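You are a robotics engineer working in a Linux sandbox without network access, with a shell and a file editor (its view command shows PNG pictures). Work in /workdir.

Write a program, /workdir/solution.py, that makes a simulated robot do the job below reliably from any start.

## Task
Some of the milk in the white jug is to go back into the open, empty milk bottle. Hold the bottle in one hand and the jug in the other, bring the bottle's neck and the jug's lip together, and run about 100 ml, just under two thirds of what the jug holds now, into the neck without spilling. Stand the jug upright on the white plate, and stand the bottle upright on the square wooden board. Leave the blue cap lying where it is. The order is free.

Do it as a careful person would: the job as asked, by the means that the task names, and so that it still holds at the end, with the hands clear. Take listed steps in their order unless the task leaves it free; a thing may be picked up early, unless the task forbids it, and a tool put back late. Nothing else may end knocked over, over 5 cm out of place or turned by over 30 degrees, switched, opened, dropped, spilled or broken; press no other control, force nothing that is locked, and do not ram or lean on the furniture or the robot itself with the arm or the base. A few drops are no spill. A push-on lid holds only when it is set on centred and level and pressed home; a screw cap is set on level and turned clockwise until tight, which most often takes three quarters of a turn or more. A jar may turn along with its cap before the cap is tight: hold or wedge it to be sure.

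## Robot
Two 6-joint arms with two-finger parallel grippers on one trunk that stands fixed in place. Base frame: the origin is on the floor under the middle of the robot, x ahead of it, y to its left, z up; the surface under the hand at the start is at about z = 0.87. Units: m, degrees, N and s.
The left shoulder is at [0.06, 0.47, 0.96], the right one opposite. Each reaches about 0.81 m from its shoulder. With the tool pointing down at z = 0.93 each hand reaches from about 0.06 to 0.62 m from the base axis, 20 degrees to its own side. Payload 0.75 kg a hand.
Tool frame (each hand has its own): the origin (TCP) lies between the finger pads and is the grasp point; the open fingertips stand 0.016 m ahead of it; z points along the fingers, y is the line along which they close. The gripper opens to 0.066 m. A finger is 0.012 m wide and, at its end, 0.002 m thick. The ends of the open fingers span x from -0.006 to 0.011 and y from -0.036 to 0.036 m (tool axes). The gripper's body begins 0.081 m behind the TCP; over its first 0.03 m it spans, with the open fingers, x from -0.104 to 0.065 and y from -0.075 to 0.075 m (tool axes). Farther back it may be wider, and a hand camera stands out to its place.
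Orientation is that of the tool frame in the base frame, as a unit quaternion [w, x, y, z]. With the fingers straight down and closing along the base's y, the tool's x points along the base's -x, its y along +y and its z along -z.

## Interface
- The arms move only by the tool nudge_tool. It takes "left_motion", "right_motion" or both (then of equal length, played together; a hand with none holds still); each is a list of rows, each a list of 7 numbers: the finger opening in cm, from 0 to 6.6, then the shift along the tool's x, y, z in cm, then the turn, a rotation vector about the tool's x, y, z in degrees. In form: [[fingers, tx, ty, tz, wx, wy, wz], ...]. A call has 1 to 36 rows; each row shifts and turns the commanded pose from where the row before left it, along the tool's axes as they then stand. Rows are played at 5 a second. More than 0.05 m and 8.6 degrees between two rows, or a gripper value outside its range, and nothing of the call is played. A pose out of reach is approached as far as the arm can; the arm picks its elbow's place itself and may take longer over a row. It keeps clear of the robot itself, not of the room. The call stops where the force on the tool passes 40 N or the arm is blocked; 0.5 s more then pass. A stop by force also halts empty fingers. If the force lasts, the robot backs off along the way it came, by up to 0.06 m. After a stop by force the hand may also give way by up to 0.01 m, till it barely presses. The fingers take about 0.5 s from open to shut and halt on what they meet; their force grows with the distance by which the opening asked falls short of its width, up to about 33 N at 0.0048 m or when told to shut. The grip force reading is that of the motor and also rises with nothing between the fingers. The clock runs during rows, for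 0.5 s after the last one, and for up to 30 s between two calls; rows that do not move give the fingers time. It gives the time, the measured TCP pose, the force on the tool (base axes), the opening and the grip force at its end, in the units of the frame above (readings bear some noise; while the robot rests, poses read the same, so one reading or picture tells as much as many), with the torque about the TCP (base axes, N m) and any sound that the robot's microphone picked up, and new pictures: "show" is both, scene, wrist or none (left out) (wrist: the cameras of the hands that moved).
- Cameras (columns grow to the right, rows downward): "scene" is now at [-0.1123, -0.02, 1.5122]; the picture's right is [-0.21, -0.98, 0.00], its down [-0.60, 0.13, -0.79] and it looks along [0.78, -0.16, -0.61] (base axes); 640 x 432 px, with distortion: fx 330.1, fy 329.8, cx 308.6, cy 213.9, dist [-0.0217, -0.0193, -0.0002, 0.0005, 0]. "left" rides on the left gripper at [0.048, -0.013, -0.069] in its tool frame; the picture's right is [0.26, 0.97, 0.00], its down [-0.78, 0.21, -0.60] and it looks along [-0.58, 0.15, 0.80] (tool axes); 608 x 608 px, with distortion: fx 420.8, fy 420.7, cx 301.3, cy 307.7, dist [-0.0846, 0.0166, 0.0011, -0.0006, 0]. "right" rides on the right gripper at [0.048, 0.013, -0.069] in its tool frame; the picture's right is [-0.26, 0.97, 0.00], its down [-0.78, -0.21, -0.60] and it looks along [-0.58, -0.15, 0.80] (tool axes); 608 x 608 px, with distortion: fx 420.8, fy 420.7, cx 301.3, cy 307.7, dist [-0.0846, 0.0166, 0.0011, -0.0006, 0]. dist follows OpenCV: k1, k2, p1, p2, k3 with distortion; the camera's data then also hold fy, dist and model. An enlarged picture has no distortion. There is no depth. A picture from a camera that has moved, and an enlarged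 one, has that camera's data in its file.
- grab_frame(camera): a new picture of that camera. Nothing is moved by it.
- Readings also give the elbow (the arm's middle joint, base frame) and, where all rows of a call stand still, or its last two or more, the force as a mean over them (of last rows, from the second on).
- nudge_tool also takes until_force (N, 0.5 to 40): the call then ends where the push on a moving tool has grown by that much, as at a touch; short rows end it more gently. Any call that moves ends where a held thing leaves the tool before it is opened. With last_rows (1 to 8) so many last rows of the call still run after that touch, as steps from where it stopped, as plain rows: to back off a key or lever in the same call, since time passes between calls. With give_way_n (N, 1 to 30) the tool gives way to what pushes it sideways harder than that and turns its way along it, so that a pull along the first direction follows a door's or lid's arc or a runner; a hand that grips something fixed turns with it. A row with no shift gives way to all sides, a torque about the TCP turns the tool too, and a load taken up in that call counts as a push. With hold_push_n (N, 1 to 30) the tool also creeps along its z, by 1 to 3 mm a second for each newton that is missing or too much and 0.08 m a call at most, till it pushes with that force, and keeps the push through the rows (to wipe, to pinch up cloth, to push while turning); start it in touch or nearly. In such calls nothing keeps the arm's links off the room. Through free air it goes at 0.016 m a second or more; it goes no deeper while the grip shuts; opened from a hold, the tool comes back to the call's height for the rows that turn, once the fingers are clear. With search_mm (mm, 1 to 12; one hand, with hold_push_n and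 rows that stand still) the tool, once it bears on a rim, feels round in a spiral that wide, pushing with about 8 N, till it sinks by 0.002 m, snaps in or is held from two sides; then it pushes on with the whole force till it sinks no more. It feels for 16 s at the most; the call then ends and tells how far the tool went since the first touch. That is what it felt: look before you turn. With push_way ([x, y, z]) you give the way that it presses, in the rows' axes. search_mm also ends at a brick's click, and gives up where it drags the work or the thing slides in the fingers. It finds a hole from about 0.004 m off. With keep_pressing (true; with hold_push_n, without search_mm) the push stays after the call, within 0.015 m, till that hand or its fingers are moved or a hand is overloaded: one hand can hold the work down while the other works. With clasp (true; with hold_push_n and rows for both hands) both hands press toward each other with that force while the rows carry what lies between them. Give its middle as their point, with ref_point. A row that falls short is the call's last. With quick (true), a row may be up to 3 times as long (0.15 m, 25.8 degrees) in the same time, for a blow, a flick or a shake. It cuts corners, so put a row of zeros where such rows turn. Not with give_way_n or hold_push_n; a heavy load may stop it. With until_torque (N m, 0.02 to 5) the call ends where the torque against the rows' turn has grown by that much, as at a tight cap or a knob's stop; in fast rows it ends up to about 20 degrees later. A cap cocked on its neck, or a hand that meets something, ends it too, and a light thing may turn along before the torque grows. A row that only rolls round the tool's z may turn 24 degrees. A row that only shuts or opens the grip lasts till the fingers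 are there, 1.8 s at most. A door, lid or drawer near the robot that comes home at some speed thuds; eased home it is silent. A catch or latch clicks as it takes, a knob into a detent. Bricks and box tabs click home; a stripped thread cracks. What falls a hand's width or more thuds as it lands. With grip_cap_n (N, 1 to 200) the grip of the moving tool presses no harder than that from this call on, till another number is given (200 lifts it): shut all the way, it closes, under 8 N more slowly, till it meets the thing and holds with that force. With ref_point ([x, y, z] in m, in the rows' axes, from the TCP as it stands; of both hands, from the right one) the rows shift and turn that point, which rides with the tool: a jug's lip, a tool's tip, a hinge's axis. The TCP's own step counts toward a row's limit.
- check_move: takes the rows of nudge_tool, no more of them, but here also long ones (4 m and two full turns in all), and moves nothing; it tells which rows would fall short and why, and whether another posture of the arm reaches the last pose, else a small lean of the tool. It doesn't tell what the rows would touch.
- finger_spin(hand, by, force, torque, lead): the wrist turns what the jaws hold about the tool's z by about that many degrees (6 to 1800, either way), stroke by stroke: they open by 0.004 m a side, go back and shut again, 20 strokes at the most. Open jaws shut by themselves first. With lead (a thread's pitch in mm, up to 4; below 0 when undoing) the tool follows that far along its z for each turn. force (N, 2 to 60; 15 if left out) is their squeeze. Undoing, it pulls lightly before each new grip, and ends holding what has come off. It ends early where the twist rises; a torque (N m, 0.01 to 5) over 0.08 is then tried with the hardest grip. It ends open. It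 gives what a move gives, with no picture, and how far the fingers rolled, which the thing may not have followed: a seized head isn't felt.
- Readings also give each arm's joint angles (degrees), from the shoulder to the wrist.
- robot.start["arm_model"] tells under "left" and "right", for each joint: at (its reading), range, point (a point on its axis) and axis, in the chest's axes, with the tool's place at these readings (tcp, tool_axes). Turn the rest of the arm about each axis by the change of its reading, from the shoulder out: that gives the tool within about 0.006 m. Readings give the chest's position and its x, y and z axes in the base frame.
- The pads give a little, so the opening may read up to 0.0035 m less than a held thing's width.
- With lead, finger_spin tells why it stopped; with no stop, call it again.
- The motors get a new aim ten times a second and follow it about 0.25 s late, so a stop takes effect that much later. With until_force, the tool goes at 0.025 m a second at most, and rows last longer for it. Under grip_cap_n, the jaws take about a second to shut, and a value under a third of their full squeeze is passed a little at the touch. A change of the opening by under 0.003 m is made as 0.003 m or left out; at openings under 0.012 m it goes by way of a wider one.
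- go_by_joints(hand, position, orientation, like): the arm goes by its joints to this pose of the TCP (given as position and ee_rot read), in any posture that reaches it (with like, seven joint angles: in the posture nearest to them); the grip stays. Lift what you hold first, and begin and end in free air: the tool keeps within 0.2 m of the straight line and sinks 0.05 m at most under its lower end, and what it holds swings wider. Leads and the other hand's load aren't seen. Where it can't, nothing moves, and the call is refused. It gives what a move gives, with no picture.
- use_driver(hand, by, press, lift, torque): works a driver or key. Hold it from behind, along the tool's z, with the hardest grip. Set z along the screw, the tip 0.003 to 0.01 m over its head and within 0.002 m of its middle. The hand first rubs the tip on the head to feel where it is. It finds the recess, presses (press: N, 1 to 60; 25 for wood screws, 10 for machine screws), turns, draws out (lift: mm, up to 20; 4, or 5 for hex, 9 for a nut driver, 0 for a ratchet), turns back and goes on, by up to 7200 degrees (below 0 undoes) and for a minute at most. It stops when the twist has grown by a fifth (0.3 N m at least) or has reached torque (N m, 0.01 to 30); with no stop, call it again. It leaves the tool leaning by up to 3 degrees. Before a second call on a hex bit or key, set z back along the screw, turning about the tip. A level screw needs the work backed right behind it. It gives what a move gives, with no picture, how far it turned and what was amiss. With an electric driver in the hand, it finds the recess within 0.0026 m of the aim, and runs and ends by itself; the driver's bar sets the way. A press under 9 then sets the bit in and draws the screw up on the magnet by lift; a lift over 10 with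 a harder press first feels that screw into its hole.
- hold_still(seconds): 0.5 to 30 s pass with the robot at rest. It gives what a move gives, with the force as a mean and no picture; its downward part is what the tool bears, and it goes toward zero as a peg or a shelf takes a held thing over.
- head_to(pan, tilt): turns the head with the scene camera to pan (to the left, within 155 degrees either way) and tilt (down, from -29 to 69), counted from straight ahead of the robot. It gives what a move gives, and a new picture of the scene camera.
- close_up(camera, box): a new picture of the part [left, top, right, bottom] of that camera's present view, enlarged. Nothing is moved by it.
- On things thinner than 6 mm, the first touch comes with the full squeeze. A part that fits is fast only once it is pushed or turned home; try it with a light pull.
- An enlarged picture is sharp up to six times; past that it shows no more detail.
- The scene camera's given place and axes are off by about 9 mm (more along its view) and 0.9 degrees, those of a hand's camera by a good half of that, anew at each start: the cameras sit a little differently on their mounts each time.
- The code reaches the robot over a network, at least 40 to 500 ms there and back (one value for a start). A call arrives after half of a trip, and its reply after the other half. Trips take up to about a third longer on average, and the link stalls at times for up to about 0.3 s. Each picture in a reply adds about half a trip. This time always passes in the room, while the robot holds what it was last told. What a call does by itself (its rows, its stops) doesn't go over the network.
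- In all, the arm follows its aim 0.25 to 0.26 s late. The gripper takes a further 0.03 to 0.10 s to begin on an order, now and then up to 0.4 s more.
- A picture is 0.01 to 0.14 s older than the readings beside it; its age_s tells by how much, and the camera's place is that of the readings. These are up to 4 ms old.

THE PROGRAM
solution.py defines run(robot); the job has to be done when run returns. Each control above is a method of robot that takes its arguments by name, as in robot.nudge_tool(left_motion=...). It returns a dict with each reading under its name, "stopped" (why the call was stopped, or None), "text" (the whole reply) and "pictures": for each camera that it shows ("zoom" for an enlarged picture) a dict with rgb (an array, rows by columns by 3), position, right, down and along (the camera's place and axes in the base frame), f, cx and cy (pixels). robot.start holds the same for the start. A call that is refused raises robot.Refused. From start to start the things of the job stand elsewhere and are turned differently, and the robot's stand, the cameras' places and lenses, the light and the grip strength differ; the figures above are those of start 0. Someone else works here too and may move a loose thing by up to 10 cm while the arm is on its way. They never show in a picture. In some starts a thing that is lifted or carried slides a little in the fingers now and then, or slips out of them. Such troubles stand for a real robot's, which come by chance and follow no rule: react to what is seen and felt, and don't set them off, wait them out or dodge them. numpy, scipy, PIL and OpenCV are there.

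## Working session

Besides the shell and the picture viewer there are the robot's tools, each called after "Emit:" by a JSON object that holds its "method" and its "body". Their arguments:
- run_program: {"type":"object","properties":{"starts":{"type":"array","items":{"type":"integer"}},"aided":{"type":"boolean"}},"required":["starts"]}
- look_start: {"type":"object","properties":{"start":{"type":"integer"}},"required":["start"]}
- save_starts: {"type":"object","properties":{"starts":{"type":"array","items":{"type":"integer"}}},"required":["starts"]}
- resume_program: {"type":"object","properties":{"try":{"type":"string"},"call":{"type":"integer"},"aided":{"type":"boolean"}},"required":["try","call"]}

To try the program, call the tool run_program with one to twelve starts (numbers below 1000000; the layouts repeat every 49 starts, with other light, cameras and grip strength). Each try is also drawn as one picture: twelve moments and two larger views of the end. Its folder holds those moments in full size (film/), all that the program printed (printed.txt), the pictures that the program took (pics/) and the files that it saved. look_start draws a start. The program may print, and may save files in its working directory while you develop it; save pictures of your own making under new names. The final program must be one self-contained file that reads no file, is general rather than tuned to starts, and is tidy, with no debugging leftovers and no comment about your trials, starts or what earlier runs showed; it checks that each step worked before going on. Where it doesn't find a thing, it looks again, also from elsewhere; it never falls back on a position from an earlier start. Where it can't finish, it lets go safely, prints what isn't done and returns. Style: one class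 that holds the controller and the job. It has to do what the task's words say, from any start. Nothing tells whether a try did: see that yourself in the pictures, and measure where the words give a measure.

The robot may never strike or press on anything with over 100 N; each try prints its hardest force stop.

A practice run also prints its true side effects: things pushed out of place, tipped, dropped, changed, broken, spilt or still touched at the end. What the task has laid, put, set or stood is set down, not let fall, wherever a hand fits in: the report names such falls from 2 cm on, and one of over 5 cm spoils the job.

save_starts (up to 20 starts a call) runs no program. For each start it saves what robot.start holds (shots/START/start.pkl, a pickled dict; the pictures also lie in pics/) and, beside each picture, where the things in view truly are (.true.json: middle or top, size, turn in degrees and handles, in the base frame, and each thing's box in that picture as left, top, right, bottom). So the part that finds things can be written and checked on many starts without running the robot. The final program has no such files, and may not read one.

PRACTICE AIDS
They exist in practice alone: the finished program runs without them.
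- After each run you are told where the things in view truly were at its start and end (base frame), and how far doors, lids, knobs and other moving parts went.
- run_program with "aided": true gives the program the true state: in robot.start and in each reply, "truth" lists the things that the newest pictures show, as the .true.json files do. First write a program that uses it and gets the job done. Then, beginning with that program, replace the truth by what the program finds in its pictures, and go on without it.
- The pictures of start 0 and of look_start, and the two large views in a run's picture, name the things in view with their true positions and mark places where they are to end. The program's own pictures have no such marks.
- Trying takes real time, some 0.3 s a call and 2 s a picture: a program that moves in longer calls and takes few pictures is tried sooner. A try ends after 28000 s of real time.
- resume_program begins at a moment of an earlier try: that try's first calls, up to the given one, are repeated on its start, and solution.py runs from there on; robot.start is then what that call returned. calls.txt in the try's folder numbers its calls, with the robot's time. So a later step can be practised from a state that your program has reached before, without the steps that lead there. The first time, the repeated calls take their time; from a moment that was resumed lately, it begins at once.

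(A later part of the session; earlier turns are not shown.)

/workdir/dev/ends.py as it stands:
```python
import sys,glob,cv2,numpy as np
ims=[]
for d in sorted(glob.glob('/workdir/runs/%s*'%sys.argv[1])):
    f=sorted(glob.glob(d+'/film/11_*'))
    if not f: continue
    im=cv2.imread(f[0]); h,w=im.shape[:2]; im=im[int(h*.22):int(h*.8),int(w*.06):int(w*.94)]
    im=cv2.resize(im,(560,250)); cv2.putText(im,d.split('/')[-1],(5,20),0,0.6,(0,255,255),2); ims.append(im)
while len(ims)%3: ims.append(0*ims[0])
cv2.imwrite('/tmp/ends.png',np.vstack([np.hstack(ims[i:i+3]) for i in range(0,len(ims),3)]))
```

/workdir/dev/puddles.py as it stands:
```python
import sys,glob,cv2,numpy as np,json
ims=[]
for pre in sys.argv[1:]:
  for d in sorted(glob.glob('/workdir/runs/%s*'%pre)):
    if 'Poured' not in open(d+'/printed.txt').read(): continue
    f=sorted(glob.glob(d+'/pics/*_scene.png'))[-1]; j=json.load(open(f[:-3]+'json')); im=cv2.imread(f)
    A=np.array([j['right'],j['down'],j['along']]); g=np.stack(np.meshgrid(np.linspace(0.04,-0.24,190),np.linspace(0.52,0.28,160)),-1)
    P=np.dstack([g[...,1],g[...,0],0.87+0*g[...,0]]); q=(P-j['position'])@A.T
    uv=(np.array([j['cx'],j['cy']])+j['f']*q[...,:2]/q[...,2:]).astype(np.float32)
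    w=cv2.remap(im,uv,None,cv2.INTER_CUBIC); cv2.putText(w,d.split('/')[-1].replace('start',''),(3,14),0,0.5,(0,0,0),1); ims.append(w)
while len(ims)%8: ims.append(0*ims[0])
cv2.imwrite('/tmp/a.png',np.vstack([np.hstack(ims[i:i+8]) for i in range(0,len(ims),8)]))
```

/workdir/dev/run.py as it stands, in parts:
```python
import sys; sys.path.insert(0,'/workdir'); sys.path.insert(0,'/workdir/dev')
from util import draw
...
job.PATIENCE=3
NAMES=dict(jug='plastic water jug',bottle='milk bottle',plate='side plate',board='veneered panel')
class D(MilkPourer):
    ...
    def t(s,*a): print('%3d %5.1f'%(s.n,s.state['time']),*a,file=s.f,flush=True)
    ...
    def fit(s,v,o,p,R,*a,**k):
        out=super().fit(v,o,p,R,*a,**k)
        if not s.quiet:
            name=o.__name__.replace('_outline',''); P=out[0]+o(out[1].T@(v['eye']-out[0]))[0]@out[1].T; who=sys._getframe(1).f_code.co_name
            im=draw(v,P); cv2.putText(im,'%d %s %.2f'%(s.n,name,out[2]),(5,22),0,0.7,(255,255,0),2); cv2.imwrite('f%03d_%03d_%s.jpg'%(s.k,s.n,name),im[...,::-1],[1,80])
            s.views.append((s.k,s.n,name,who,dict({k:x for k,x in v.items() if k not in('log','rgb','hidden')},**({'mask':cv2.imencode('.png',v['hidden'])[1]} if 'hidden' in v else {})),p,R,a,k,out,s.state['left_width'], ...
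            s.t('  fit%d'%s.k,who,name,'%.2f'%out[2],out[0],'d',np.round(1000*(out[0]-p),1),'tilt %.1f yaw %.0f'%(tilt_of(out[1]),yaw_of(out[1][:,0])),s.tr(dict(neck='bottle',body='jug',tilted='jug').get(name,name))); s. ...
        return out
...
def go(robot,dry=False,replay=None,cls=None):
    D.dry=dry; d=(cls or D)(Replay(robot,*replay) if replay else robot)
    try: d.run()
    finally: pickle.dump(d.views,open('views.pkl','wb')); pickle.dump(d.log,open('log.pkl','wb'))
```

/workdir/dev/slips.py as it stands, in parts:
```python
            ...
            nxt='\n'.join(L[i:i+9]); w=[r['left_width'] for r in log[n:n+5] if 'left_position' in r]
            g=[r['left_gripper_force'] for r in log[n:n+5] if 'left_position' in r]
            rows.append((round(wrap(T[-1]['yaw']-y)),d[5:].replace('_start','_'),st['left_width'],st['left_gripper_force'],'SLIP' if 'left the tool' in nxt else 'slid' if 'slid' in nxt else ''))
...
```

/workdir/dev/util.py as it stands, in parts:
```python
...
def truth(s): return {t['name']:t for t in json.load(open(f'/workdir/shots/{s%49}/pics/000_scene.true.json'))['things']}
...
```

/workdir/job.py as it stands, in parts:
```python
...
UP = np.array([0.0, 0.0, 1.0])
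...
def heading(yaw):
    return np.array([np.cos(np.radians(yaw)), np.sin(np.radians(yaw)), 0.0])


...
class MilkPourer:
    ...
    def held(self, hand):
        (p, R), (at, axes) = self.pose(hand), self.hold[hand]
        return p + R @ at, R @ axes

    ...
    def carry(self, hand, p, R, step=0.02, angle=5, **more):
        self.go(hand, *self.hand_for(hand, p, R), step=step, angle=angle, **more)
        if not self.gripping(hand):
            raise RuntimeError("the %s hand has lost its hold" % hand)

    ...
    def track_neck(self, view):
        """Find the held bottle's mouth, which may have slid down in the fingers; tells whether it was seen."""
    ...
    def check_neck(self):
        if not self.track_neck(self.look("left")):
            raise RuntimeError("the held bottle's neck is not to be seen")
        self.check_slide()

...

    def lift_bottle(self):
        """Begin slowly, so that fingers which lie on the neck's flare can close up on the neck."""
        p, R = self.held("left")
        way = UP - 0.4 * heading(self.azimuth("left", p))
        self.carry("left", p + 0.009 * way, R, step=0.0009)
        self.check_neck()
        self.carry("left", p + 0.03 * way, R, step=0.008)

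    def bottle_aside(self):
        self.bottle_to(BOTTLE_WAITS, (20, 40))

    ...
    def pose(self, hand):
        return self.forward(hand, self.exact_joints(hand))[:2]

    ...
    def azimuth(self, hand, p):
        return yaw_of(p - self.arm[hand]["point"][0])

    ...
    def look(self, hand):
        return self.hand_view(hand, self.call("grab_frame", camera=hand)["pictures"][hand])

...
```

View /tmp/a.png

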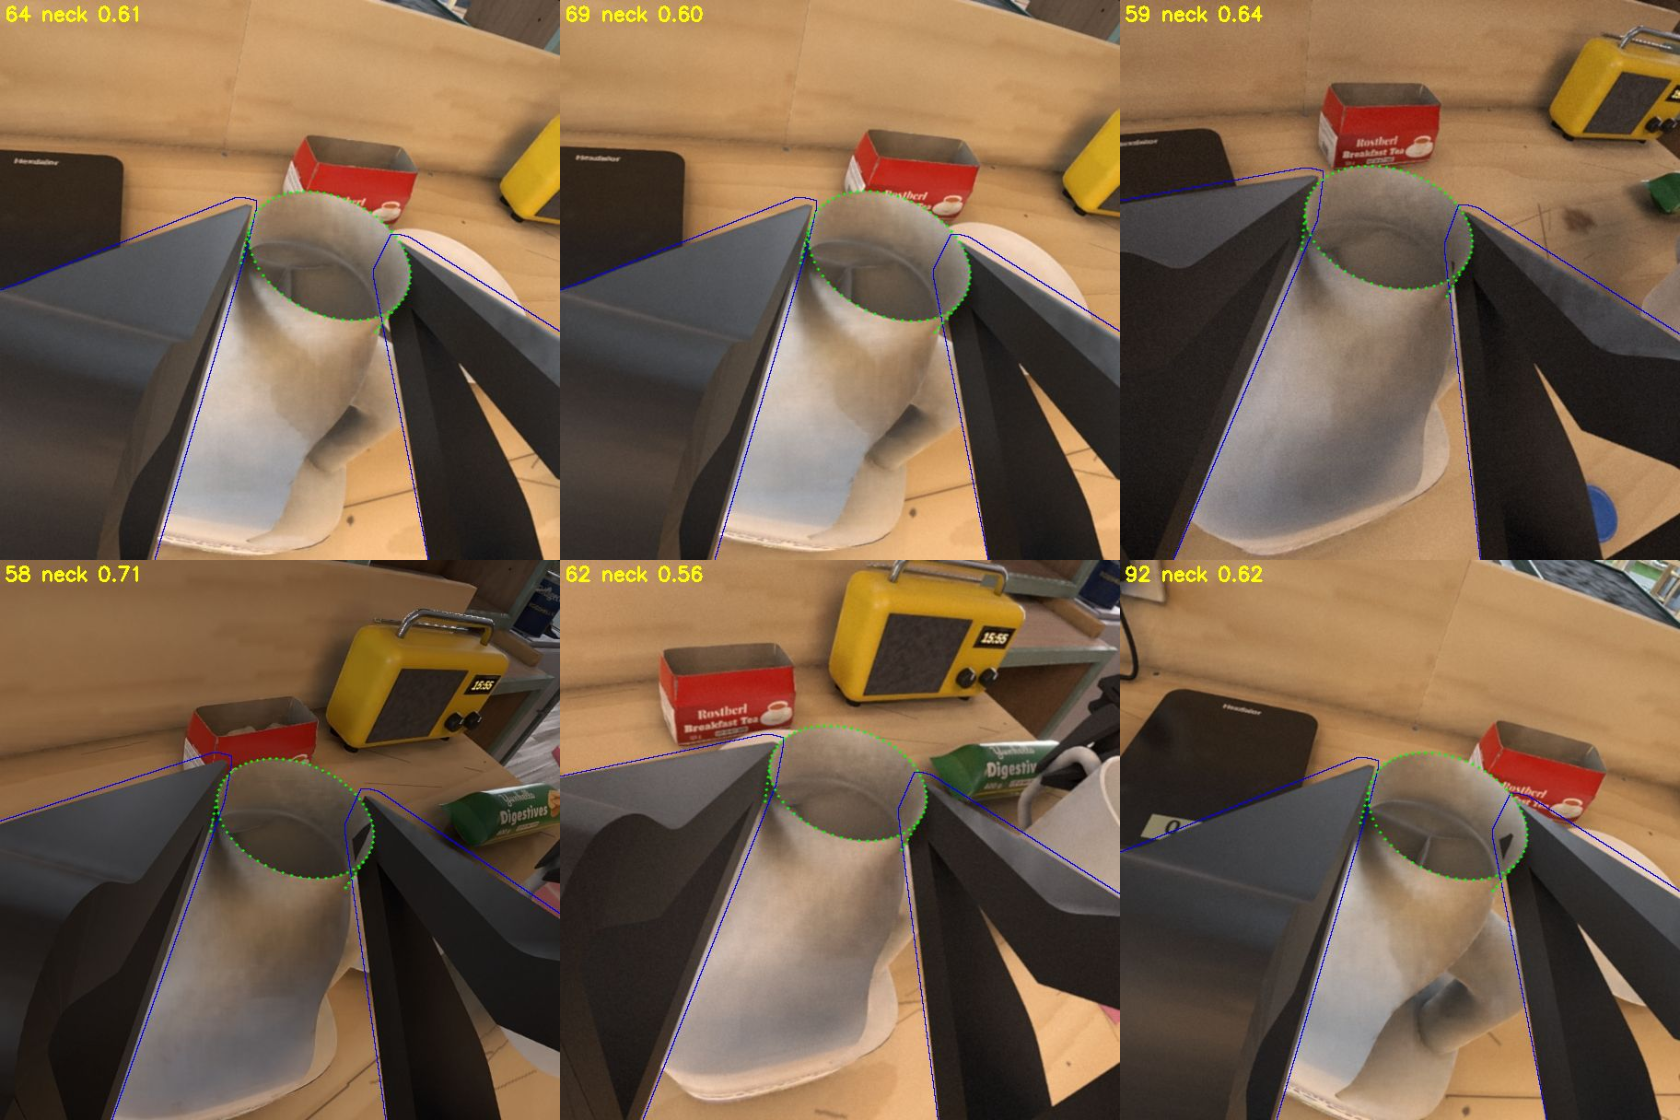

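```bash
cd /workdir; cat > dev/lift.py <<'E'
from run import *
def make(fn):
    class X(D):
        def rep(s,tag=''):
            v=s.look('left'); t=s.truth['milk bottle']; s.track_neck(v); hp,hR=s.pose('left')
            print(tag,np.round(hp,4),s.state['left_width'],s.state['left_gripper_force'],t['centre'],t['tilt'],'neck over tcp %.1f'%(1000*(s.held('left')[0]-hp)[2]))
        def lift_bottle(s):
            p,R=s.held('left'); way=UP-0.4*heading(s.azimuth('left',p))
            s.carry('left',p+0.009*way,R,step=0.0009); s.check_neck(); s.rep('start')
            try: fn(s,p,R,way)
            except RuntimeError as e: print(e)
            raise SystemExit
    return X
def test(robot,run,n,fn):
    try: go(robot,replay=(run,n),cls=make(fn))
    except SystemExit: pass
E
cat > solution.py <<'E'
import sys; sys.path.insert(0,'/workdir/dev')
from lift import *
def fn(s,p,R,way):
    s.carry('left',p+0.03*way,R,step=0.0015); s.rep('slow')
    s.carry('left',p+0.06*way,R,step=0.008); s.rep('fast')
    s.carry('left',p-0.003*UP,R,step=0.005); s.rep('down')
    s.carry('left',p+0.03*way,R,step=0.008); s.rep('fast')
def run(robot): test(robot,'042_start146',69,fn)
E
```

```text
(no output)
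```

Emit:
{"method": "resume_program", "body": {"try": "042_start146", "call": 69, "aided": true}}

```text
start 146: the program ran to its end; ended at 104 s after 9 calls; force stops 0; side effects: milk is still touched; water jug is still touched; picture: runs/045_start146/film.png
truly, at the start (base frame, m): milk bottle middle [0.588, 0.085, 0.991], turned -109.0 degrees; plastic water jug middle [0.466, -0.251, 0.935], turned 11.0 degrees; side plate middle [0.718, -0.184, 0.88], turned 95.0 degrees; veneered panel middle [0.463, 0.305, 0.879], turned 101.0 degrees; dish cloth middle [0.482, -0.518, 0.871], its own corners [[0.576, -0.617, 0.871], [0.582, -0.429, 0.871], [0.394, -0.422, 0.871], [0.388, -0.61, 0.871]], 100% lying open; sandwich press switch middle [0.629, 0.44, 0.898], turned to -7.0 degrees (shut -7.0, open 7.0)
truly, at the end (base frame, m): milk bottle middle [0.577, 0.09, 1.022], turned -109.0 degrees; plastic water jug middle [0.437, -0.339, 0.981], turned -18.0 degrees; side plate middle [0.718, -0.184, 0.88], turned 95.0 degrees; veneered panel middle [0.463, 0.305, 0.879], turned 101.0 degrees; dish cloth middle [0.482, -0.518, 0.871], its own corners [[0.576, -0.617, 0.871], [0.582, -0.429, 0.871], [0.394, -0.422, 0.871], [0.388, -0.61, 0.871]], 100% lying open; packet of digestives middle [0.669, -0.53, 0.903], turned -100.0 degrees; kitchen scale tare button middle [0.724, 0.175, 0.889], slid to -0.0 (shut 0.0, open 0.002); lid middle [0.42, -0.02, 0.877], turned 90.0 degrees; kitchen scale middle [0.81, 0.23, 0.879], turned -90.0 degrees; radio volume knob middle [0.826, -0.578, 0.926], turned to 0.0 degrees (shut 0.0, open 270.0); radio middle [0.882, -0.531, 0.966], turned -95.0 degrees; radio tuning knob middle [0.822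, -0.625, 0.926], turned to 0.0 degrees (shut 0.0, open 270.0); tea box middle [0.87, -0.107, 0.909], turned -90.0 degrees
truly, parts that move: sandwich press switch turns from -7 (shut) to 7 (open) degrees: -7 at the start, -7 to -7 on the way, -7 at the end; kitchen scale tare button slides from 0 (shut) to 2 (open) mm: -0 at the start, -0 to -0 on the way, -0 at the end; radio volume knob turns from 0 (shut) to 270 (open) degrees: 0 at the start, 0 to 0 on the way, 0 at the end; radio tuning knob turns from 0 (shut) to 270 (open) degrees: 0 at the start, 0 to 0 on the way, 0 at the end
start [0.5772 0.0871 1.1028] 0.0359 12.7 [0.587, 0.085, 0.995] 1 neck over tcp 7.5
slow [0.5685 0.0944 1.1322] 0.0357 16.4 [0.579, 0.091, 1.01] 1 neck over tcp -3.9
fast [0.5564 0.1021 1.1748] 0.0357 16.5 [0.569, 0.098, 1.053] 1 neck over tcp -4.1
down [0.5784 0.0871 1.1147] 0.0357 16.2 [0.59, 0.083, 0.992] 1 neck over tcp -4.4
fast [0.5667 0.094  1.1438] 0.0357 16.6 [0.577, 0.09, 1.021] 1 neck over tcp -4.5
```

```bash
cd /workdir && python3 - <<'E'
s=open('job.py').read()
a=s.index('    def lift_bottle(self):'); b=s.index('    def bottle_aside(self):')
s=s[:a]+'''    def lift_bottle(self):
        p, R = self.held("left")
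        self.carry("left", p + 0.03 * (UP - 0.4 * heading(self.azimuth("left", p))), R, step=0.003)
        self.check_neck()

'''+s[b:]
open('job.py','w').write(s)
E
grep -n "lift_bottle" -A3 job.py | head -40; python3 -m pyflakes job.py 2>&1 | head; cp job.py solution.py
```

```text
457:    def lift_bottle(self):
458-        p, R = self.held("left")
459-        self.carry("left", p + 0.03 * (UP - 0.4 * heading(self.azimuth("left", p))), R, step=0.003)
460-        self.check_neck()
--
476:            self.lift_bottle()
477-        self.origin["left"] = self.hover("board", self.bottle_over_board, self.bottle_aside)
478-        self.put_back("left")
479-        self.check_stands("bottle", "board")
--
489:        self.lift_bottle()
490-        self.bottle_to(POUR_PLACE, (20, 10), within=0.006)
491-        self.grip("left", 0, 1)
492-        self.check_neck()
python3.13: No module named pyflakes
```

Emit:
{"method": "run_program", "body": {"starts": [2001,2005,2009,2013,2017,2021,2025,2029,2033,2037,2041,2045]}}

```text
start 2001: the program ran to its end; ended at 180 s after 162 calls; force stops 0; side effects: none; picture: runs/046_start2001/film.png
truly, at the start (base frame, m): milk bottle middle [0.499, -0.078, 0.991], turned 33.0 degrees; plastic water jug middle [0.395, -0.293, 0.935], turned 45.0 degrees; side plate middle [0.642, -0.279, 0.88], turned 169.0 degrees; veneered panel middle [0.376, 0.134, 0.879], turned 39.0 degrees; dish cloth middle [0.382, -0.568, 0.871], its own corners [[0.476, -0.667, 0.871], [0.482, -0.479, 0.871], [0.294, -0.472, 0.871], [0.288, -0.66, 0.871]], 100% lying open; sandwich press switch middle [0.529, 0.39, 0.898], turned to -7.0 degrees (shut -7.0, open 7.0); packet of digestives middle [0.569, -0.58, 0.903], turned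 -100.0 degrees; sandwich press plate middle [0.643, 0.5, 0.963], turned to -0.0 degrees (shut 0.0, open 100.0); sandwich press middle [0.666, 0.5, 0.904], turned -90.0 degrees
truly, at the end (base frame, m): milk bottle middle [0.378, 0.129, 1.009], turned 38.0 degrees; plastic water jug middle [0.652, -0.293, 0.941], turned -62.0 degrees; side plate middle [0.642, -0.279, 0.88], turned 169.0 degrees; veneered panel middle [0.376, 0.134, 0.879], turned 39.0 degrees; dish cloth middle [0.382, -0.568, 0.871], its own corners [[0.476, -0.667, 0.871], [0.482, -0.479, 0.871], [0.294, -0.472, 0.871], [0.288, -0.66, 0.871]], 100% lying open; sandwich press switch middle [0.529, 0.39, 0.898], turned to -7.0 degrees (shut -7.0, open 7.0); sandwich press plate middle [0.643, 0.5, 0.963], turned to -0.0 degrees (shut 0.0, open 100.0); packet of digestives middle [0.569, -0.58, 0.903], turned -100.0 degrees; sandwich press middle [0.666, 0.5, 0.904], turned -90.0 degrees
truly, parts that move: sandwich press switch turns from -7 (shut) to 7 (open) degrees: -7 at the start, -7 to -7 on the way, -7 at the end; sandwich press plate turns from 0 (shut) to 100 (open) degrees: -0 at the start, -0 to -0 on the way, -0 at the end; radio volume knob turns from 0 (shut) to 270 (open) degrees: 0 at the start, 0 to 0 on the way, 0 at the end; radio tuning knob turns from 0 (shut) to 270 (open) degrees: 0 at the start, 0 to 0 on the way, 0 at the end
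Poured 99 of 165 ml.
The bottle stands 5 mm from the middle of the board.
The jug stands 4 mm from the middle of the plate.
The job is done.

start 2005: the program ran to its end; ended at 174 s after 160 calls; force stops 0; side effects: none; picture: runs/046_start2005/film.png
truly, at the start (base frame, m): milk bottle middle [0.523, 0.151, 0.991], turned -167.0 degrees; plastic water jug middle [0.435, -0.15, 0.935], turned -54.0 degrees; side plate middle [0.688, -0.088, 0.88], turned 85.0 degrees; veneered panel middle [0.534, 0.368, 0.879], turned 86.0 degrees; dish cloth middle [0.482, -0.518, 0.871], its own corners [[0.576, -0.617, 0.871], [0.582, -0.429, 0.871], [0.394, -0.422, 0.871], [0.388, -0.61, 0.871]], 100% lying open; sandwich press switch middle [0.629, 0.44, 0.898], turned to -7.0 degrees (shut -7.0, open 7.0)
truly, at the end (base frame, m): milk bottle middle [0.532, 0.366, 1.009], turned -145.0 degrees; plastic water jug middle [0.699, -0.1, 0.941], turned -48.0 degrees; side plate middle [0.688, -0.088, 0.88], turned 85.0 degrees; veneered panel middle [0.534, 0.368, 0.879], turned 86.0 degrees; dish cloth middle [0.482, -0.518, 0.871], its own corners [[0.576, -0.617, 0.871], [0.582, -0.429, 0.871], [0.394, -0.422, 0.871], [0.388, -0.61, 0.871]], 100% lying open
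truly, parts that move: sandwich press switch turns from -7 (shut) to 7 (open) degrees: -7 at the start, -7 to -7 on the way, -7 at the end; kitchen scale tare button slides from 0 (shut) to 2 (open) mm: -0 at the start, -0 to -0 on the way, -0 at the end; radio volume knob turns from 0 (shut) to 270 (open) degrees: 0 at the start, 0 to 0 on the way, 0 at the end; radio tuning knob turns from 0 (shut) to 270 (open) degrees: 0 at the start, 0 to 0 on the way, 0 at the end; sandwich press plate turns from 0 (shut) to 100 (open) degrees: -0 at the start, -0 to -0 on the way, -0 at the end
Poured 105 of 164 ml.
The bottle stands 3 mm from the middle of the board.
The jug stands 2 mm from the middle of the plate.
The job is done.

start 2009: the program ran to its end; ended at 205 s after 161 calls; force stops 0; side effects: none; picture: runs/046_start2009/film.png
truly, at the start (base frame, m): milk bottle middle [0.485, -0.002, 0.991], turned 132.0 degrees; plastic water jug middle [0.352, -0.271, 0.935], turned 56.0 degrees; side plate middle [0.58, -0.233, 0.88], turned 93.0 degrees; veneered panel middle [0.473, 0.248, 0.879], turned -70.0 degrees; dish cloth middle [0.382, -0.468, 0.871], its own corners [[0.476, -0.567, 0.871], [0.482, -0.379, 0.871], [0.294, -0.372, 0.871], [0.288, -0.56, 0.871]], 100% lying open; sandwich press switch middle [0.529, 0.49, 0.898], turned to -7.0 degrees (shut -7.0, open 7.0); packet of digestives middle [0.569, -0.48, 0.903], turned -100.0 degrees; sandwich press plate middle [0.643, 0.6, 0.963], turned to -0.0 degrees (shut 0.0, open 100.0)
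truly, at the end (base frame, m): milk bottle middle [0.476, 0.246, 1.009], turned 154.0 degrees; plastic water jug middle [0.589, -0.248, 0.941], turned -57.0 degrees; side plate middle [0.58, -0.233, 0.88], turned 93.0 degrees; veneered panel middle [0.473, 0.248, 0.879], turned -70.0 degrees; dish cloth middle [0.382, -0.468, 0.871], its own corners [[0.476, -0.567, 0.871], [0.482, -0.379, 0.871], [0.294, -0.372, 0.871], [0.288, -0.56, 0.871]], 100% lying open; sandwich press switch middle [0.529, 0.49, 0.898], turned to -7.0 degrees (shut -7.0, open 7.0); packet of digestives middle [0.569, -0.48, 0.903], turned -100.0 degrees; sandwich press plate middle [0.643, 0.6, 0.963], turned to -0.0 degrees (shut 0.0, open 100.0)
truly, parts that move: sandwich press switch turns from -7 (shut) to 7 (open) degrees: -7 at the start, -7 to -7 on the way, -7 at the end; sandwich press plate turns from 0 (shut) to 100 (open) degrees: -0 at the start, -0 to -0 on the way, -0 at the end; radio volume knob turns from 0 (shut) to 270 (open) degrees: 0 at the start, 0 to 0 on the way, 0 at the end; radio tuning knob turns from 0 (shut) to 270 (open) degrees: 0 at the start, 0 to 0 on the way, 0 at the end; kitchen scale tare button slides from 0 (shut) to 2 (open) mm: -0 at the start, -0 to -0 on the way, -0 at the end
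Poured 100 of 164 ml.
The bottle stands 3 mm from the middle of the board.
The jug stands 0 mm from the middle of the plate.
The job is done.

start 2013: the program ran to its end; ended at 182 s after 162 calls; force stops 0; side effects: none; picture: runs/046_start2013/film.png
truly, at the start (base frame, m): milk bottle middle [0.509, -0.084, 0.991], turned 25.0 degrees; plastic water jug middle [0.41, -0.307, 0.935], turned 35.0 degrees; side plate middle [0.674, -0.302, 0.88], turned 105.0 degrees; veneered panel middle [0.536, 0.182, 0.879], turned 177.0 degrees; dish cloth middle [0.432, -0.568, 0.871], its own corners [[0.526, -0.667, 0.871], [0.532, -0.479, 0.871], [0.344, -0.472, 0.871], [0.338, -0.66, 0.871]], 100% lying open; sandwich press switch middle [0.579, 0.39, 0.898], turned to -7.0 degrees (shut -7.0, open 7.0); packet of digestives middle [0.619, -0.58, 0.903], turned -100.0 degrees; sandwich press plate middle [0.693, 0.5, 0.963], turned to -0.0 degrees (shut 0.0, open 100.0)
truly, at the end (base frame, m): milk bottle middle [0.538, 0.184, 1.009], turned 46.0 degrees; plastic water jug middle [0.677, -0.318, 0.941], turned -70.0 degrees; side plate middle [0.674, -0.302, 0.88], turned 105.0 degrees; veneered panel middle [0.536, 0.182, 0.879], turned 177.0 degrees; dish cloth middle [0.432, -0.568, 0.871], its own corners [[0.526, -0.667, 0.871], [0.532, -0.479, 0.871], [0.344, -0.472, 0.871], [0.338, -0.66, 0.871]], 100% lying open; sandwich press switch middle [0.579, 0.39, 0.898], turned to -7.0 degrees (shut -7.0, open 7.0); packet of digestives middle [0.619, -0.58, 0.903], turned -100.0 degrees; sandwich press plate middle [0.693, 0.5, 0.963], turned to -0.0 degrees (shut 0.0, open 100.0)
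truly, parts that move: sandwich press switch turns from -7 (shut) to 7 (open) degrees: -7 at the start, -7 to -7 on the way, -7 at the end; sandwich press plate turns from 0 (shut) to 100 (open) degrees: -0 at the start, -0 to -0 on the way, -0 at the end; radio volume knob turns from 0 (shut) to 270 (open) degrees: 0 at the start, 0 to 0 on the way, 0 at the end; radio tuning knob turns from 0 (shut) to 270 (open) degrees: 0 at the start, 0 to 0 on the way, 0 at the end; kitchen scale tare button slides from 0 (shut) to 2 (open) mm: -0 at the start, -0 to -0 on the way, -0 at the end
Poured 105 of 165 ml.
The bottle stands 1 mm from the middle of the board.
The jug stands 1 mm from the middle of the plate.
The job is done.

start 2017: the program ran to its end; ended at 229 s after 185 calls; force stops 0; side effects: none; picture: runs/046_start2017/film.png
truly, at the start (base frame, m): milk bottle middle [0.49, -0.04, 0.991], turned 85.0 degrees; plastic water jug middle [0.37, -0.233, 0.935], turned -99.0 degrees; side plate middle [0.67, -0.123, 0.88], turned 90.0 degrees; veneered panel middle [0.458, 0.307, 0.879], turned -131.0 degrees; dish cloth middle [0.432, -0.518, 0.871], its own corners [[0.526, -0.617, 0.871], [0.532, -0.429, 0.871], [0.344, -0.422, 0.871], [0.338, -0.61, 0.871]], 100% lying open; sandwich press switch middle [0.579, 0.44, 0.898], turned to -7.0 degrees (shut -7.0, open 7.0); packet of digestives middle [0.619, -0.53, 0.903], turned -100.0 degrees; sandwich press plate middle [0.693, 0.55, 0.963], turned to -0.0 degrees (shut 0.0, open 100.0)
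truly, at the end (base frame, m): milk bottle middle [0.458, 0.307, 1.009], turned 103.0 degrees; plastic water jug middle [0.68, -0.138, 0.941], turned -53.0 degrees; side plate middle [0.67, -0.123, 0.88], turned 90.0 degrees; veneered panel middle [0.458, 0.307, 0.879], turned -131.0 degrees; dish cloth middle [0.432, -0.518, 0.871], its own corners [[0.526, -0.617, 0.871], [0.532, -0.429, 0.871], [0.344, -0.422, 0.871], [0.338, -0.61, 0.871]], 100% lying open; packet of digestives middle [0.619, -0.53, 0.903], turned -100.0 degrees; sandwich press plate middle [0.693, 0.55, 0.963], turned to -0.0 degrees (shut 0.0, open 100.0)
truly, parts that move: sandwich press switch turns from -7 (shut) to 7 (open) degrees: -7 at the start, -7 to -7 on the way, -7 at the end; sandwich press plate turns from 0 (shut) to 100 (open) degrees: -0 at the start, -0 to -0 on the way, -0 at the end; radio volume knob turns from 0 (shut) to 270 (open) degrees: 0 at the start, 0 to 0 on the way, 0 at the end; kitchen scale tare button slides from 0 (shut) to 2 (open) mm: -0 at the start, -0 to -0 on the way, -0 at the end; radio tuning knob turns from 0 (shut) to 270 (open) degrees: 0 at the start, 0 to 0 on the way, 0 at the end
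Trouble: the bottle has slid down in the fingers
Poured 102 of 165 ml.
The bottle stands 5 mm from the middle of the board.
The jug stands 0 mm from the middle of the plate.
The job is done.

start 2021: the program ran to its end; ended at 160 s after 158 calls; force stops 0; side effects: none; picture: runs/046_start2021/film.png
truly, at the start (base frame, m): milk bottle middle [0.528, -0.117, 0.991], turned -105.0 degrees; plastic water jug middle [0.378, -0.4, 0.935], turned -3.0 degrees; side plate middle [0.584, -0.32, 0.88], turned -179.0 degrees; veneered panel middle [0.398, 0.079, 0.879], turned -16.0 degrees; dish cloth middle [0.382, -0.568, 0.871], its own corners [[0.476, -0.667, 0.871], [0.482, -0.479, 0.871], [0.294, -0.472, 0.871], [0.288, -0.66, 0.871]], 100% lying open; sandwich press switch middle [0.529, 0.39, 0.898], turned to -7.0 degrees (shut -7.0, open 7.0); packet of digestives middle [0.569, -0.58, 0.903], turned -100.0 degrees; sandwich press plate middle [0.643, 0.5, 0.963], turned to -0.0 degrees (shut 0.0, open 100.0); sandwich press middle [0.666, 0.5, 0.904], turned -90.0 degrees
truly, at the end (base frame, m): milk bottle middle [0.401, 0.081, 1.009], turned -95.0 degrees; plastic water jug middle [0.594, -0.332, 0.941], turned -64.0 degrees; side plate middle [0.584, -0.32, 0.88], turned -179.0 degrees; veneered panel middle [0.398, 0.079, 0.879], turned -16.0 degrees; dish cloth middle [0.382, -0.568, 0.871], its own corners [[0.476, -0.667, 0.871], [0.482, -0.479, 0.871], [0.294, -0.472, 0.871], [0.288, -0.66, 0.871]], 100% lying open; sandwich press switch middle [0.529, 0.39, 0.898], turned to -7.0 degrees (shut -7.0, open 7.0); packet of digestives middle [0.569, -0.58, 0.903], turned -100.0 degrees; sandwich press plate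 middle [0.643, 0.5, 0.963], turned to -0.0 degrees (shut 0.0, open 100.0); sandwich press middle [0.666, 0.5, 0.904], turned -90.0 degrees
truly, parts that move: sandwich press switch turns from -7 (shut) to 7 (open) degrees: -7 at the start, -7 to -7 on the way, -7 at the end; sandwich press plate turns from 0 (shut) to 100 (open) degrees: -0 at the start, -0 to -0 on the way, -0 at the end; radio volume knob turns from 0 (shut) to 270 (open) degrees: 0 at the start, 0 to 0 on the way, 0 at the end; radio tuning knob turns from 0 (shut) to 270 (open) degrees: 0 at the start, 0 to 0 on the way, 0 at the end
Poured 105 of 164 ml.
The bottle stands 2 mm from the middle of the board.
The jug stands 5 mm from the middle of the plate.
The job is done.

start 2025: the program ran to its end; ended at 159 s after 143 calls; force stops 0; side effects: none; picture: runs/046_start2025/film.png
truly, at the start (base frame, m): milk bottle middle [0.451, -0.027, 0.991], turned -15.0 degrees; plastic water jug middle [0.405, -0.24, 0.935], turned -42.0 degrees; side plate middle [0.684, -0.155, 0.88], turned -1.0 degrees; veneered panel middle [0.381, 0.239, 0.879], turned -95.0 degrees; dish cloth middle [0.382, -0.518, 0.871], its own corners [[0.476, -0.617, 0.871], [0.482, -0.429, 0.871], [0.294, -0.422, 0.871], [0.288, -0.61, 0.871]], 100% lying open; sandwich press switch middle [0.529, 0.44, 0.898], turned to -7.0 degrees (shut -7.0, open 7.0); packet of digestives middle [0.569, -0.53, 0.903], turned -100.0 degrees; sandwich press plate middle [0.643, 0.55, 0.963], turned to -0.0 degrees (shut 0.0, open 100.0); sandwich press middle [0.666, 0.55, 0.904], turned -90.0 degrees
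truly, at the end (base frame, m): milk bottle middle [0.389, 0.236, 1.009], turned 1.0 degrees; plastic water jug middle [0.695, -0.168, 0.941], turned -51.0 degrees; side plate middle [0.684, -0.155, 0.88], turned -1.0 degrees; veneered panel middle [0.381, 0.239, 0.879], turned -95.0 degrees; dish cloth middle [0.382, -0.518, 0.871], its own corners [[0.476, -0.617, 0.871], [0.482, -0.429, 0.871], [0.294, -0.422, 0.871], [0.288, -0.61, 0.871]], 100% lying open; sandwich press switch middle [0.529, 0.44, 0.898], turned to -7.0 degrees (shut -7.0, open 7.0); packet of digestives middle [0.569, -0.53, 0.903], turned -100.0 degrees; sandwich press plate middle [0.643, 0.55, 0.963], turned to -0.0 degrees (shut 0.0, open 100.0); sandwich press middle [0.666, 0.55, 0.904], turned -90.0 degrees
truly, parts that move: sandwich press switch turns from -7 (shut) to 7 (open) degrees: -7 at the start, -7 to -7 on the way, -7 at the end; sandwich press plate turns from 0 (shut) to 100 (open) degrees: -0 at the start, -0 to -0 on the way, -0 at the end; radio volume knob turns from 0 (shut) to 270 (open) degrees: 0 at the start, 0 to 0 on the way, 0 at the end; radio tuning knob turns from 0 (shut) to 270 (open) degrees: 0 at the start, 0 to 0 on the way, 0 at the end
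Poured 100 of 164 ml.
The bottle stands 8 mm from the middle of the board.
The jug stands 1 mm from the middle of the plate.
The job is done.

start 2029: the program ran to its end; ended at 261 s after 188 calls; force stops 0; side effects: none; picture: runs/046_start2029/film.png
truly, at the start (base frame, m): milk bottle middle [0.508, -0.015, 0.991], turned -164.0 degrees; plastic water jug middle [0.442, -0.303, 0.935], turned -162.0 degrees; side plate middle [0.662, -0.219, 0.88], turned -91.0 degrees; veneered panel middle [0.491, 0.219, 0.879], turned 134.0 degrees; dish cloth middle [0.432, -0.568, 0.871], its own corners [[0.526, -0.667, 0.871], [0.532, -0.479, 0.871], [0.344, -0.472, 0.871], [0.338, -0.66, 0.871]], 100% lying open; sandwich press switch middle [0.579, 0.39, 0.898], turned to -7.0 degrees (shut -7.0, open 7.0); packet of digestives middle [0.619, -0.58, 0.903], turned -100.0 degrees; sandwich press plate middle [0.693, 0.5, 0.963], turned to -0.0 degrees (shut 0.0, open 100.0)
truly, at the end (base frame, m): milk bottle middle [0.49, 0.213, 1.009], turned -160.0 degrees; plastic water jug middle [0.671, -0.234, 0.941], turned -59.0 degrees; side plate middle [0.662, -0.219, 0.88], turned -91.0 degrees; veneered panel middle [0.491, 0.219, 0.879], turned 134.0 degrees; dish cloth middle [0.432, -0.568, 0.871], its own corners [[0.526, -0.667, 0.871], [0.532, -0.479, 0.871], [0.344, -0.472, 0.871], [0.338, -0.66, 0.871]], 100% lying open; sandwich press switch middle [0.579, 0.39, 0.898], turned to -7.0 degrees (shut -7.0, open 7.0); packet of digestives middle [0.619, -0.58, 0.903], turned -100.0 degrees; sandwich press plate middle [0.693, 0.5, 0.963], turned to -0.0 degrees (shut 0.0, open 100.0)
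truly, parts that move: sandwich press switch turns from -7 (shut) to 7 (open) degrees: -7 at the start, -7 to -7 on the way, -7 at the end; sandwich press plate turns from 0 (shut) to 100 (open) degrees: -0 at the start, -0 to -0 on the way, -0 at the end; radio volume knob turns from 0 (shut) to 270 (open) degrees: 0 at the start, 0 to 0 on the way, 0 at the end; radio tuning knob turns from 0 (shut) to 270 (open) degrees: 0 at the start, 0 to 0 on the way, 0 at the end; kitchen scale tare button slides from 0 (shut) to 2 (open) mm: -0 at the start, -0 to -0 on the way, -0 at the end
Trouble: the left hand was stopped: stopped in row 11 (left hand): the held thing left the tool; the commanded pose is now the measured one
Poured 100 of 166 ml.
The bottle stands 7 mm from the middle of the board.
The jug stands 1 mm from the middle of the plate.
The job is done.

start 2033: the program ran to its end; ended at 168 s after 138 calls; force stops 0; side effects: none; picture: runs/046_start2033/film.png
truly, at the start (base frame, m): milk bottle middle [0.442, 0.028, 0.991], turned 96.0 degrees; plastic water jug middle [0.338, -0.187, 0.935], turned 16.0 degrees; side plate middle [0.568, -0.199, 0.88], turned -31.0 degrees; veneered panel middle [0.354, 0.223, 0.879], turned -102.0 degrees; dish cloth middle [0.382, -0.568, 0.871], its own corners [[0.476, -0.667, 0.871], [0.482, -0.479, 0.871], [0.294, -0.472, 0.871], [0.288, -0.66, 0.871]], 100% lying open; sandwich press switch middle [0.529, 0.39, 0.898], turned to -7.0 degrees (shut -7.0, open 7.0); packet of digestives middle [0.569, -0.58, 0.903], turned -100.0 degrees; sandwich press plate middle [0.643, 0.5, 0.963], turned to -0.0 degrees (shut 0.0, open 100.0); sandwich press middle [0.666, 0.5, 0.904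], turned -90.0 degrees
truly, at the end (base frame, m): milk bottle middle [0.361, 0.218, 1.009], turned 104.0 degrees; plastic water jug middle [0.576, -0.212, 0.941], turned -52.0 degrees; side plate middle [0.568, -0.199, 0.88], turned -31.0 degrees; veneered panel middle [0.354, 0.223, 0.879], turned -102.0 degrees; dish cloth middle [0.382, -0.568, 0.871], its own corners [[0.476, -0.667, 0.871], [0.482, -0.479, 0.871], [0.294, -0.472, 0.871], [0.288, -0.66, 0.871]], 100% lying open; sandwich press switch middle [0.529, 0.39, 0.898], turned to -7.0 degrees (shut -7.0, open 7.0); sandwich press plate middle [0.643, 0.5, 0.963], turned to -0.0 degrees (shut 0.0, open 100.0); packet of digestives middle [0.569, -0.58, 0.903], turned -100.0 degrees; sandwich press middle [0.666, 0.5, 0.904], turned -90.0 degrees
truly, parts that move: sandwich press switch turns from -7 (shut) to 7 (open) degrees: -7 at the start, -7 to -7 on the way, -7 at the end; sandwich press plate turns from 0 (shut) to 100 (open) degrees: -0 at the start, -0 to -0 on the way, -0 at the end; kitchen scale tare button slides from 0 (shut) to 2 (open) mm: -0 at the start, -0 to -0 on the way, -0 at the end; radio volume knob turns from 0 (shut) to 270 (open) degrees: 0 at the start, 0 to 0 on the way, 0 at the end; radio tuning knob turns from 0 (shut) to 270 (open) degrees: 0 at the start, 0 to 0 on the way, 0 at the end
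Poured 101 of 163 ml.
The bottle stands 9 mm from the middle of the board.
The jug stands 2 mm from the middle of the plate.
The job is done.

start 2037: the program ran to its end; ended at 174 s after 163 calls; force stops 0; side effects: none; picture: runs/046_start2037/film.png
truly, at the start (base frame, m): milk bottle middle [0.442, -0.033, 0.991], turned -20.0 degrees; plastic water jug middle [0.412, -0.204, 0.935], turned 135.0 degrees; side plate middle [0.658, -0.056, 0.88], turned -91.0 degrees; veneered panel middle [0.402, 0.272, 0.879], turned 131.0 degrees; dish cloth middle [0.382, -0.468, 0.871], its own corners [[0.476, -0.567, 0.871], [0.482, -0.379, 0.871], [0.294, -0.372, 0.871], [0.288, -0.56, 0.871]], 100% lying open; sandwich press switch middle [0.529, 0.49, 0.898], turned to -7.0 degrees (shut -7.0, open 7.0); packet of digestives middle [0.569, -0.48, 0.903], turned -100.0 degrees; sandwich press plate middle [0.643, 0.6, 0.963], turned to -0.0 degrees (shut 0.0, open 100.0)
truly, at the end (base frame, m): milk bottle middle [0.407, 0.269, 1.009], turned 3.0 degrees; plastic water jug middle [0.672, -0.07, 0.941], turned -46.0 degrees; side plate middle [0.658, -0.056, 0.88], turned -91.0 degrees; veneered panel middle [0.402, 0.272, 0.879], turned 131.0 degrees; dish cloth middle [0.382, -0.468, 0.871], its own corners [[0.476, -0.567, 0.871], [0.482, -0.379, 0.871], [0.294, -0.372, 0.871], [0.288, -0.56, 0.871]], 100% lying open; sandwich press switch middle [0.529, 0.49, 0.898], turned to -7.0 degrees (shut -7.0, open 7.0); packet of digestives middle [0.569, -0.48, 0.903], turned -100.0 degrees; sandwich press plate middle [0.643, 0.6, 0.963], turned to -0.0 degrees (shut 0.0, open 100.0)
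truly, parts that move: sandwich press switch turns from -7 (shut) to 7 (open) degrees: -7 at the start, -7 to -7 on the way, -7 at the end; sandwich press plate turns from 0 (shut) to 100 (open) degrees: -0 at the start, -0 to -0 on the way, -0 at the end; radio volume knob turns from 0 (shut) to 270 (open) degrees: 0 at the start, 0 to 0 on the way, 0 at the end; radio tuning knob turns from 0 (shut) to 270 (open) degrees: 0 at the start, 0 to 0 on the way, 0 at the end; kitchen scale tare button slides from 0 (shut) to 2 (open) mm: -0 at the start, -0 to -0 on the way, -0 at the end
Poured 101 of 163 ml.
The bottle stands 5 mm from the middle of the board.
The jug stands 3 mm from the middle of the plate.
The job is done.

start 2041: the program ran to its end; ended at 138 s after 138 calls; force stops 0; side effects: none; picture: runs/046_start2041/film.png
truly, at the start (base frame, m): milk bottle middle [0.521, 0.035, 0.991], turned 108.0 degrees; plastic water jug middle [0.395, -0.258, 0.935], turned -27.0 degrees; side plate middle [0.607, -0.196, 0.88], turned -82.0 degrees; veneered panel middle [0.359, 0.229, 0.879], turned 120.0 degrees; dish cloth middle [0.382, -0.568, 0.871], its own corners [[0.476, -0.667, 0.871], [0.482, -0.479, 0.871], [0.294, -0.472, 0.871], [0.288, -0.66, 0.871]], 100% lying open; sandwich press switch middle [0.529, 0.39, 0.898], turned to -7.0 degrees (shut -7.0, open 7.0); packet of digestives middle [0.569, -0.58, 0.903], turned -100.0 degrees; sandwich press plate middle [0.643, 0.5, 0.963], turned to -0.0 degrees (shut 0.0, open 100.0); sandwich press middle [0.666, 0.5, 0.904], turned -90.0 degrees
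truly, at the end (base frame, m): milk bottle middle [0.353, 0.228, 1.009], turned 116.0 degrees; plastic water jug middle [0.617, -0.205, 0.941], turned -49.0 degrees; side plate middle [0.607, -0.196, 0.88], turned -82.0 degrees; veneered panel middle [0.359, 0.229, 0.879], turned 120.0 degrees; dish cloth middle [0.382, -0.568, 0.871], its own corners [[0.476, -0.667, 0.871], [0.482, -0.479, 0.871], [0.294, -0.472, 0.871], [0.288, -0.66, 0.871]], 100% lying open; sandwich press switch middle [0.529, 0.39, 0.898], turned to -7.0 degrees (shut -7.0, open 7.0); sandwich press plate middle [0.643, 0.5, 0.963], turned to -0.0 degrees (shut 0.0, open 100.0); packet of digestives middle [0.569, -0.58, 0.903], turned -100.0 degrees; sandwich press middle [0.666, 0.5, 0.904], turned -90.0 degrees
truly, parts that move: sandwich press switch turns from -7 (shut) to 7 (open) degrees: -7 at the start, -7 to -7 on the way, -7 at the end; sandwich press plate turns from 0 (shut) to 100 (open) degrees: -0 at the start, -0 to -0 on the way, -0 at the end; radio volume knob turns from 0 (shut) to 270 (open) degrees: 0 at the start, 0 to 0 on the way, 0 at the end; kitchen scale tare button slides from 0 (shut) to 2 (open) mm: -0 at the start, -0 to -0 on the way, -0 at the end; radio tuning knob turns from 0 (shut) to 270 (open) degrees: 0 at the start, 0 to 0 on the way, 0 at the end
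Poured 97 of 164 ml.
The bottle stands 9 mm from the middle of the board.
The jug stands 5 mm from the middle of the plate.
The job is done.

start 2045: the program ran to its end; ended at 210 s after 156 calls; force stops 0; side effects: none; picture: runs/046_start2045/film.png
truly, at the start (base frame, m): milk bottle middle [0.472, 0.034, 0.991], turned 67.0 degrees; plastic water jug middle [0.331, -0.191, 0.935], turned 75.0 degrees; side plate middle [0.585, -0.164, 0.88], turned 92.0 degrees; veneered panel middle [0.473, 0.256, 0.879], turned -104.0 degrees; dish cloth middle [0.382, -0.518, 0.871], its own corners [[0.476, -0.617, 0.871], [0.482, -0.429, 0.871], [0.294, -0.422, 0.871], [0.288, -0.61, 0.871]], 100% lying open; sandwich press switch middle [0.529, 0.44, 0.898], turned to -7.0 degrees (shut -7.0, open 7.0); packet of digestives middle [0.569, -0.53, 0.903], turned -100.0 degrees; sandwich press plate middle [0.643, 0.55, 0.963], turned to -0.0 degrees (shut 0.0, open 100.0); sandwich press middle [0.666, 0.55, 0.904], turned -90.0 degrees
truly, at the end (base frame, m): milk bottle middle [0.477, 0.257, 1.009], turned 87.0 degrees; plastic water jug middle [0.596, -0.178, 0.941], turned -54.0 degrees; side plate middle [0.585, -0.164, 0.88], turned 92.0 degrees; veneered panel middle [0.473, 0.256, 0.879], turned -104.0 degrees; dish cloth middle [0.382, -0.518, 0.871], its own corners [[0.476, -0.617, 0.871], [0.482, -0.429, 0.871], [0.294, -0.422, 0.871], [0.288, -0.61, 0.871]], 100% lying open; sandwich press switch middle [0.529, 0.44, 0.898], turned to -7.0 degrees (shut -7.0, open 7.0); packet of digestives middle [0.569, -0.53, 0.903], turned -100.0 degrees; sandwich press plate middle [0.643, 0.55, 0.963], turned to -0.0 degrees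 (shut 0.0, open 100.0); sandwich press middle [0.666, 0.55, 0.904], turned -90.0 degrees
truly, parts that move: sandwich press switch turns from -7 (shut) to 7 (open) degrees: -7 at the start, -7 to -7 on the way, -7 at the end; sandwich press plate turns from 0 (shut) to 100 (open) degrees: -0 at the start, -0 to -0 on the way, -0 at the end; kitchen scale tare button slides from 0 (shut) to 2 (open) mm: -0 at the start, -0 to -0 on the way, -0 at the end; radio volume knob turns from 0 (shut) to 270 (open) degrees: 0 at the start, 0 to 0 on the way, 0 at the end; radio tuning knob turns from 0 (shut) to 270 (open) degrees: 0 at the start, 0 to 0 on the way, 0 at the end
Poured 103 of 164 ml.
The bottle stands 2 mm from the middle of the board.
The jug stands 2 mm from the middle of the plate.
The job is done.
```

```bash
cd /workdir; cp job.py dev/job_v7.py; python3 dev/ends.py 046; python3 dev/puddles.py 046 042
```

```text
(no output)
```

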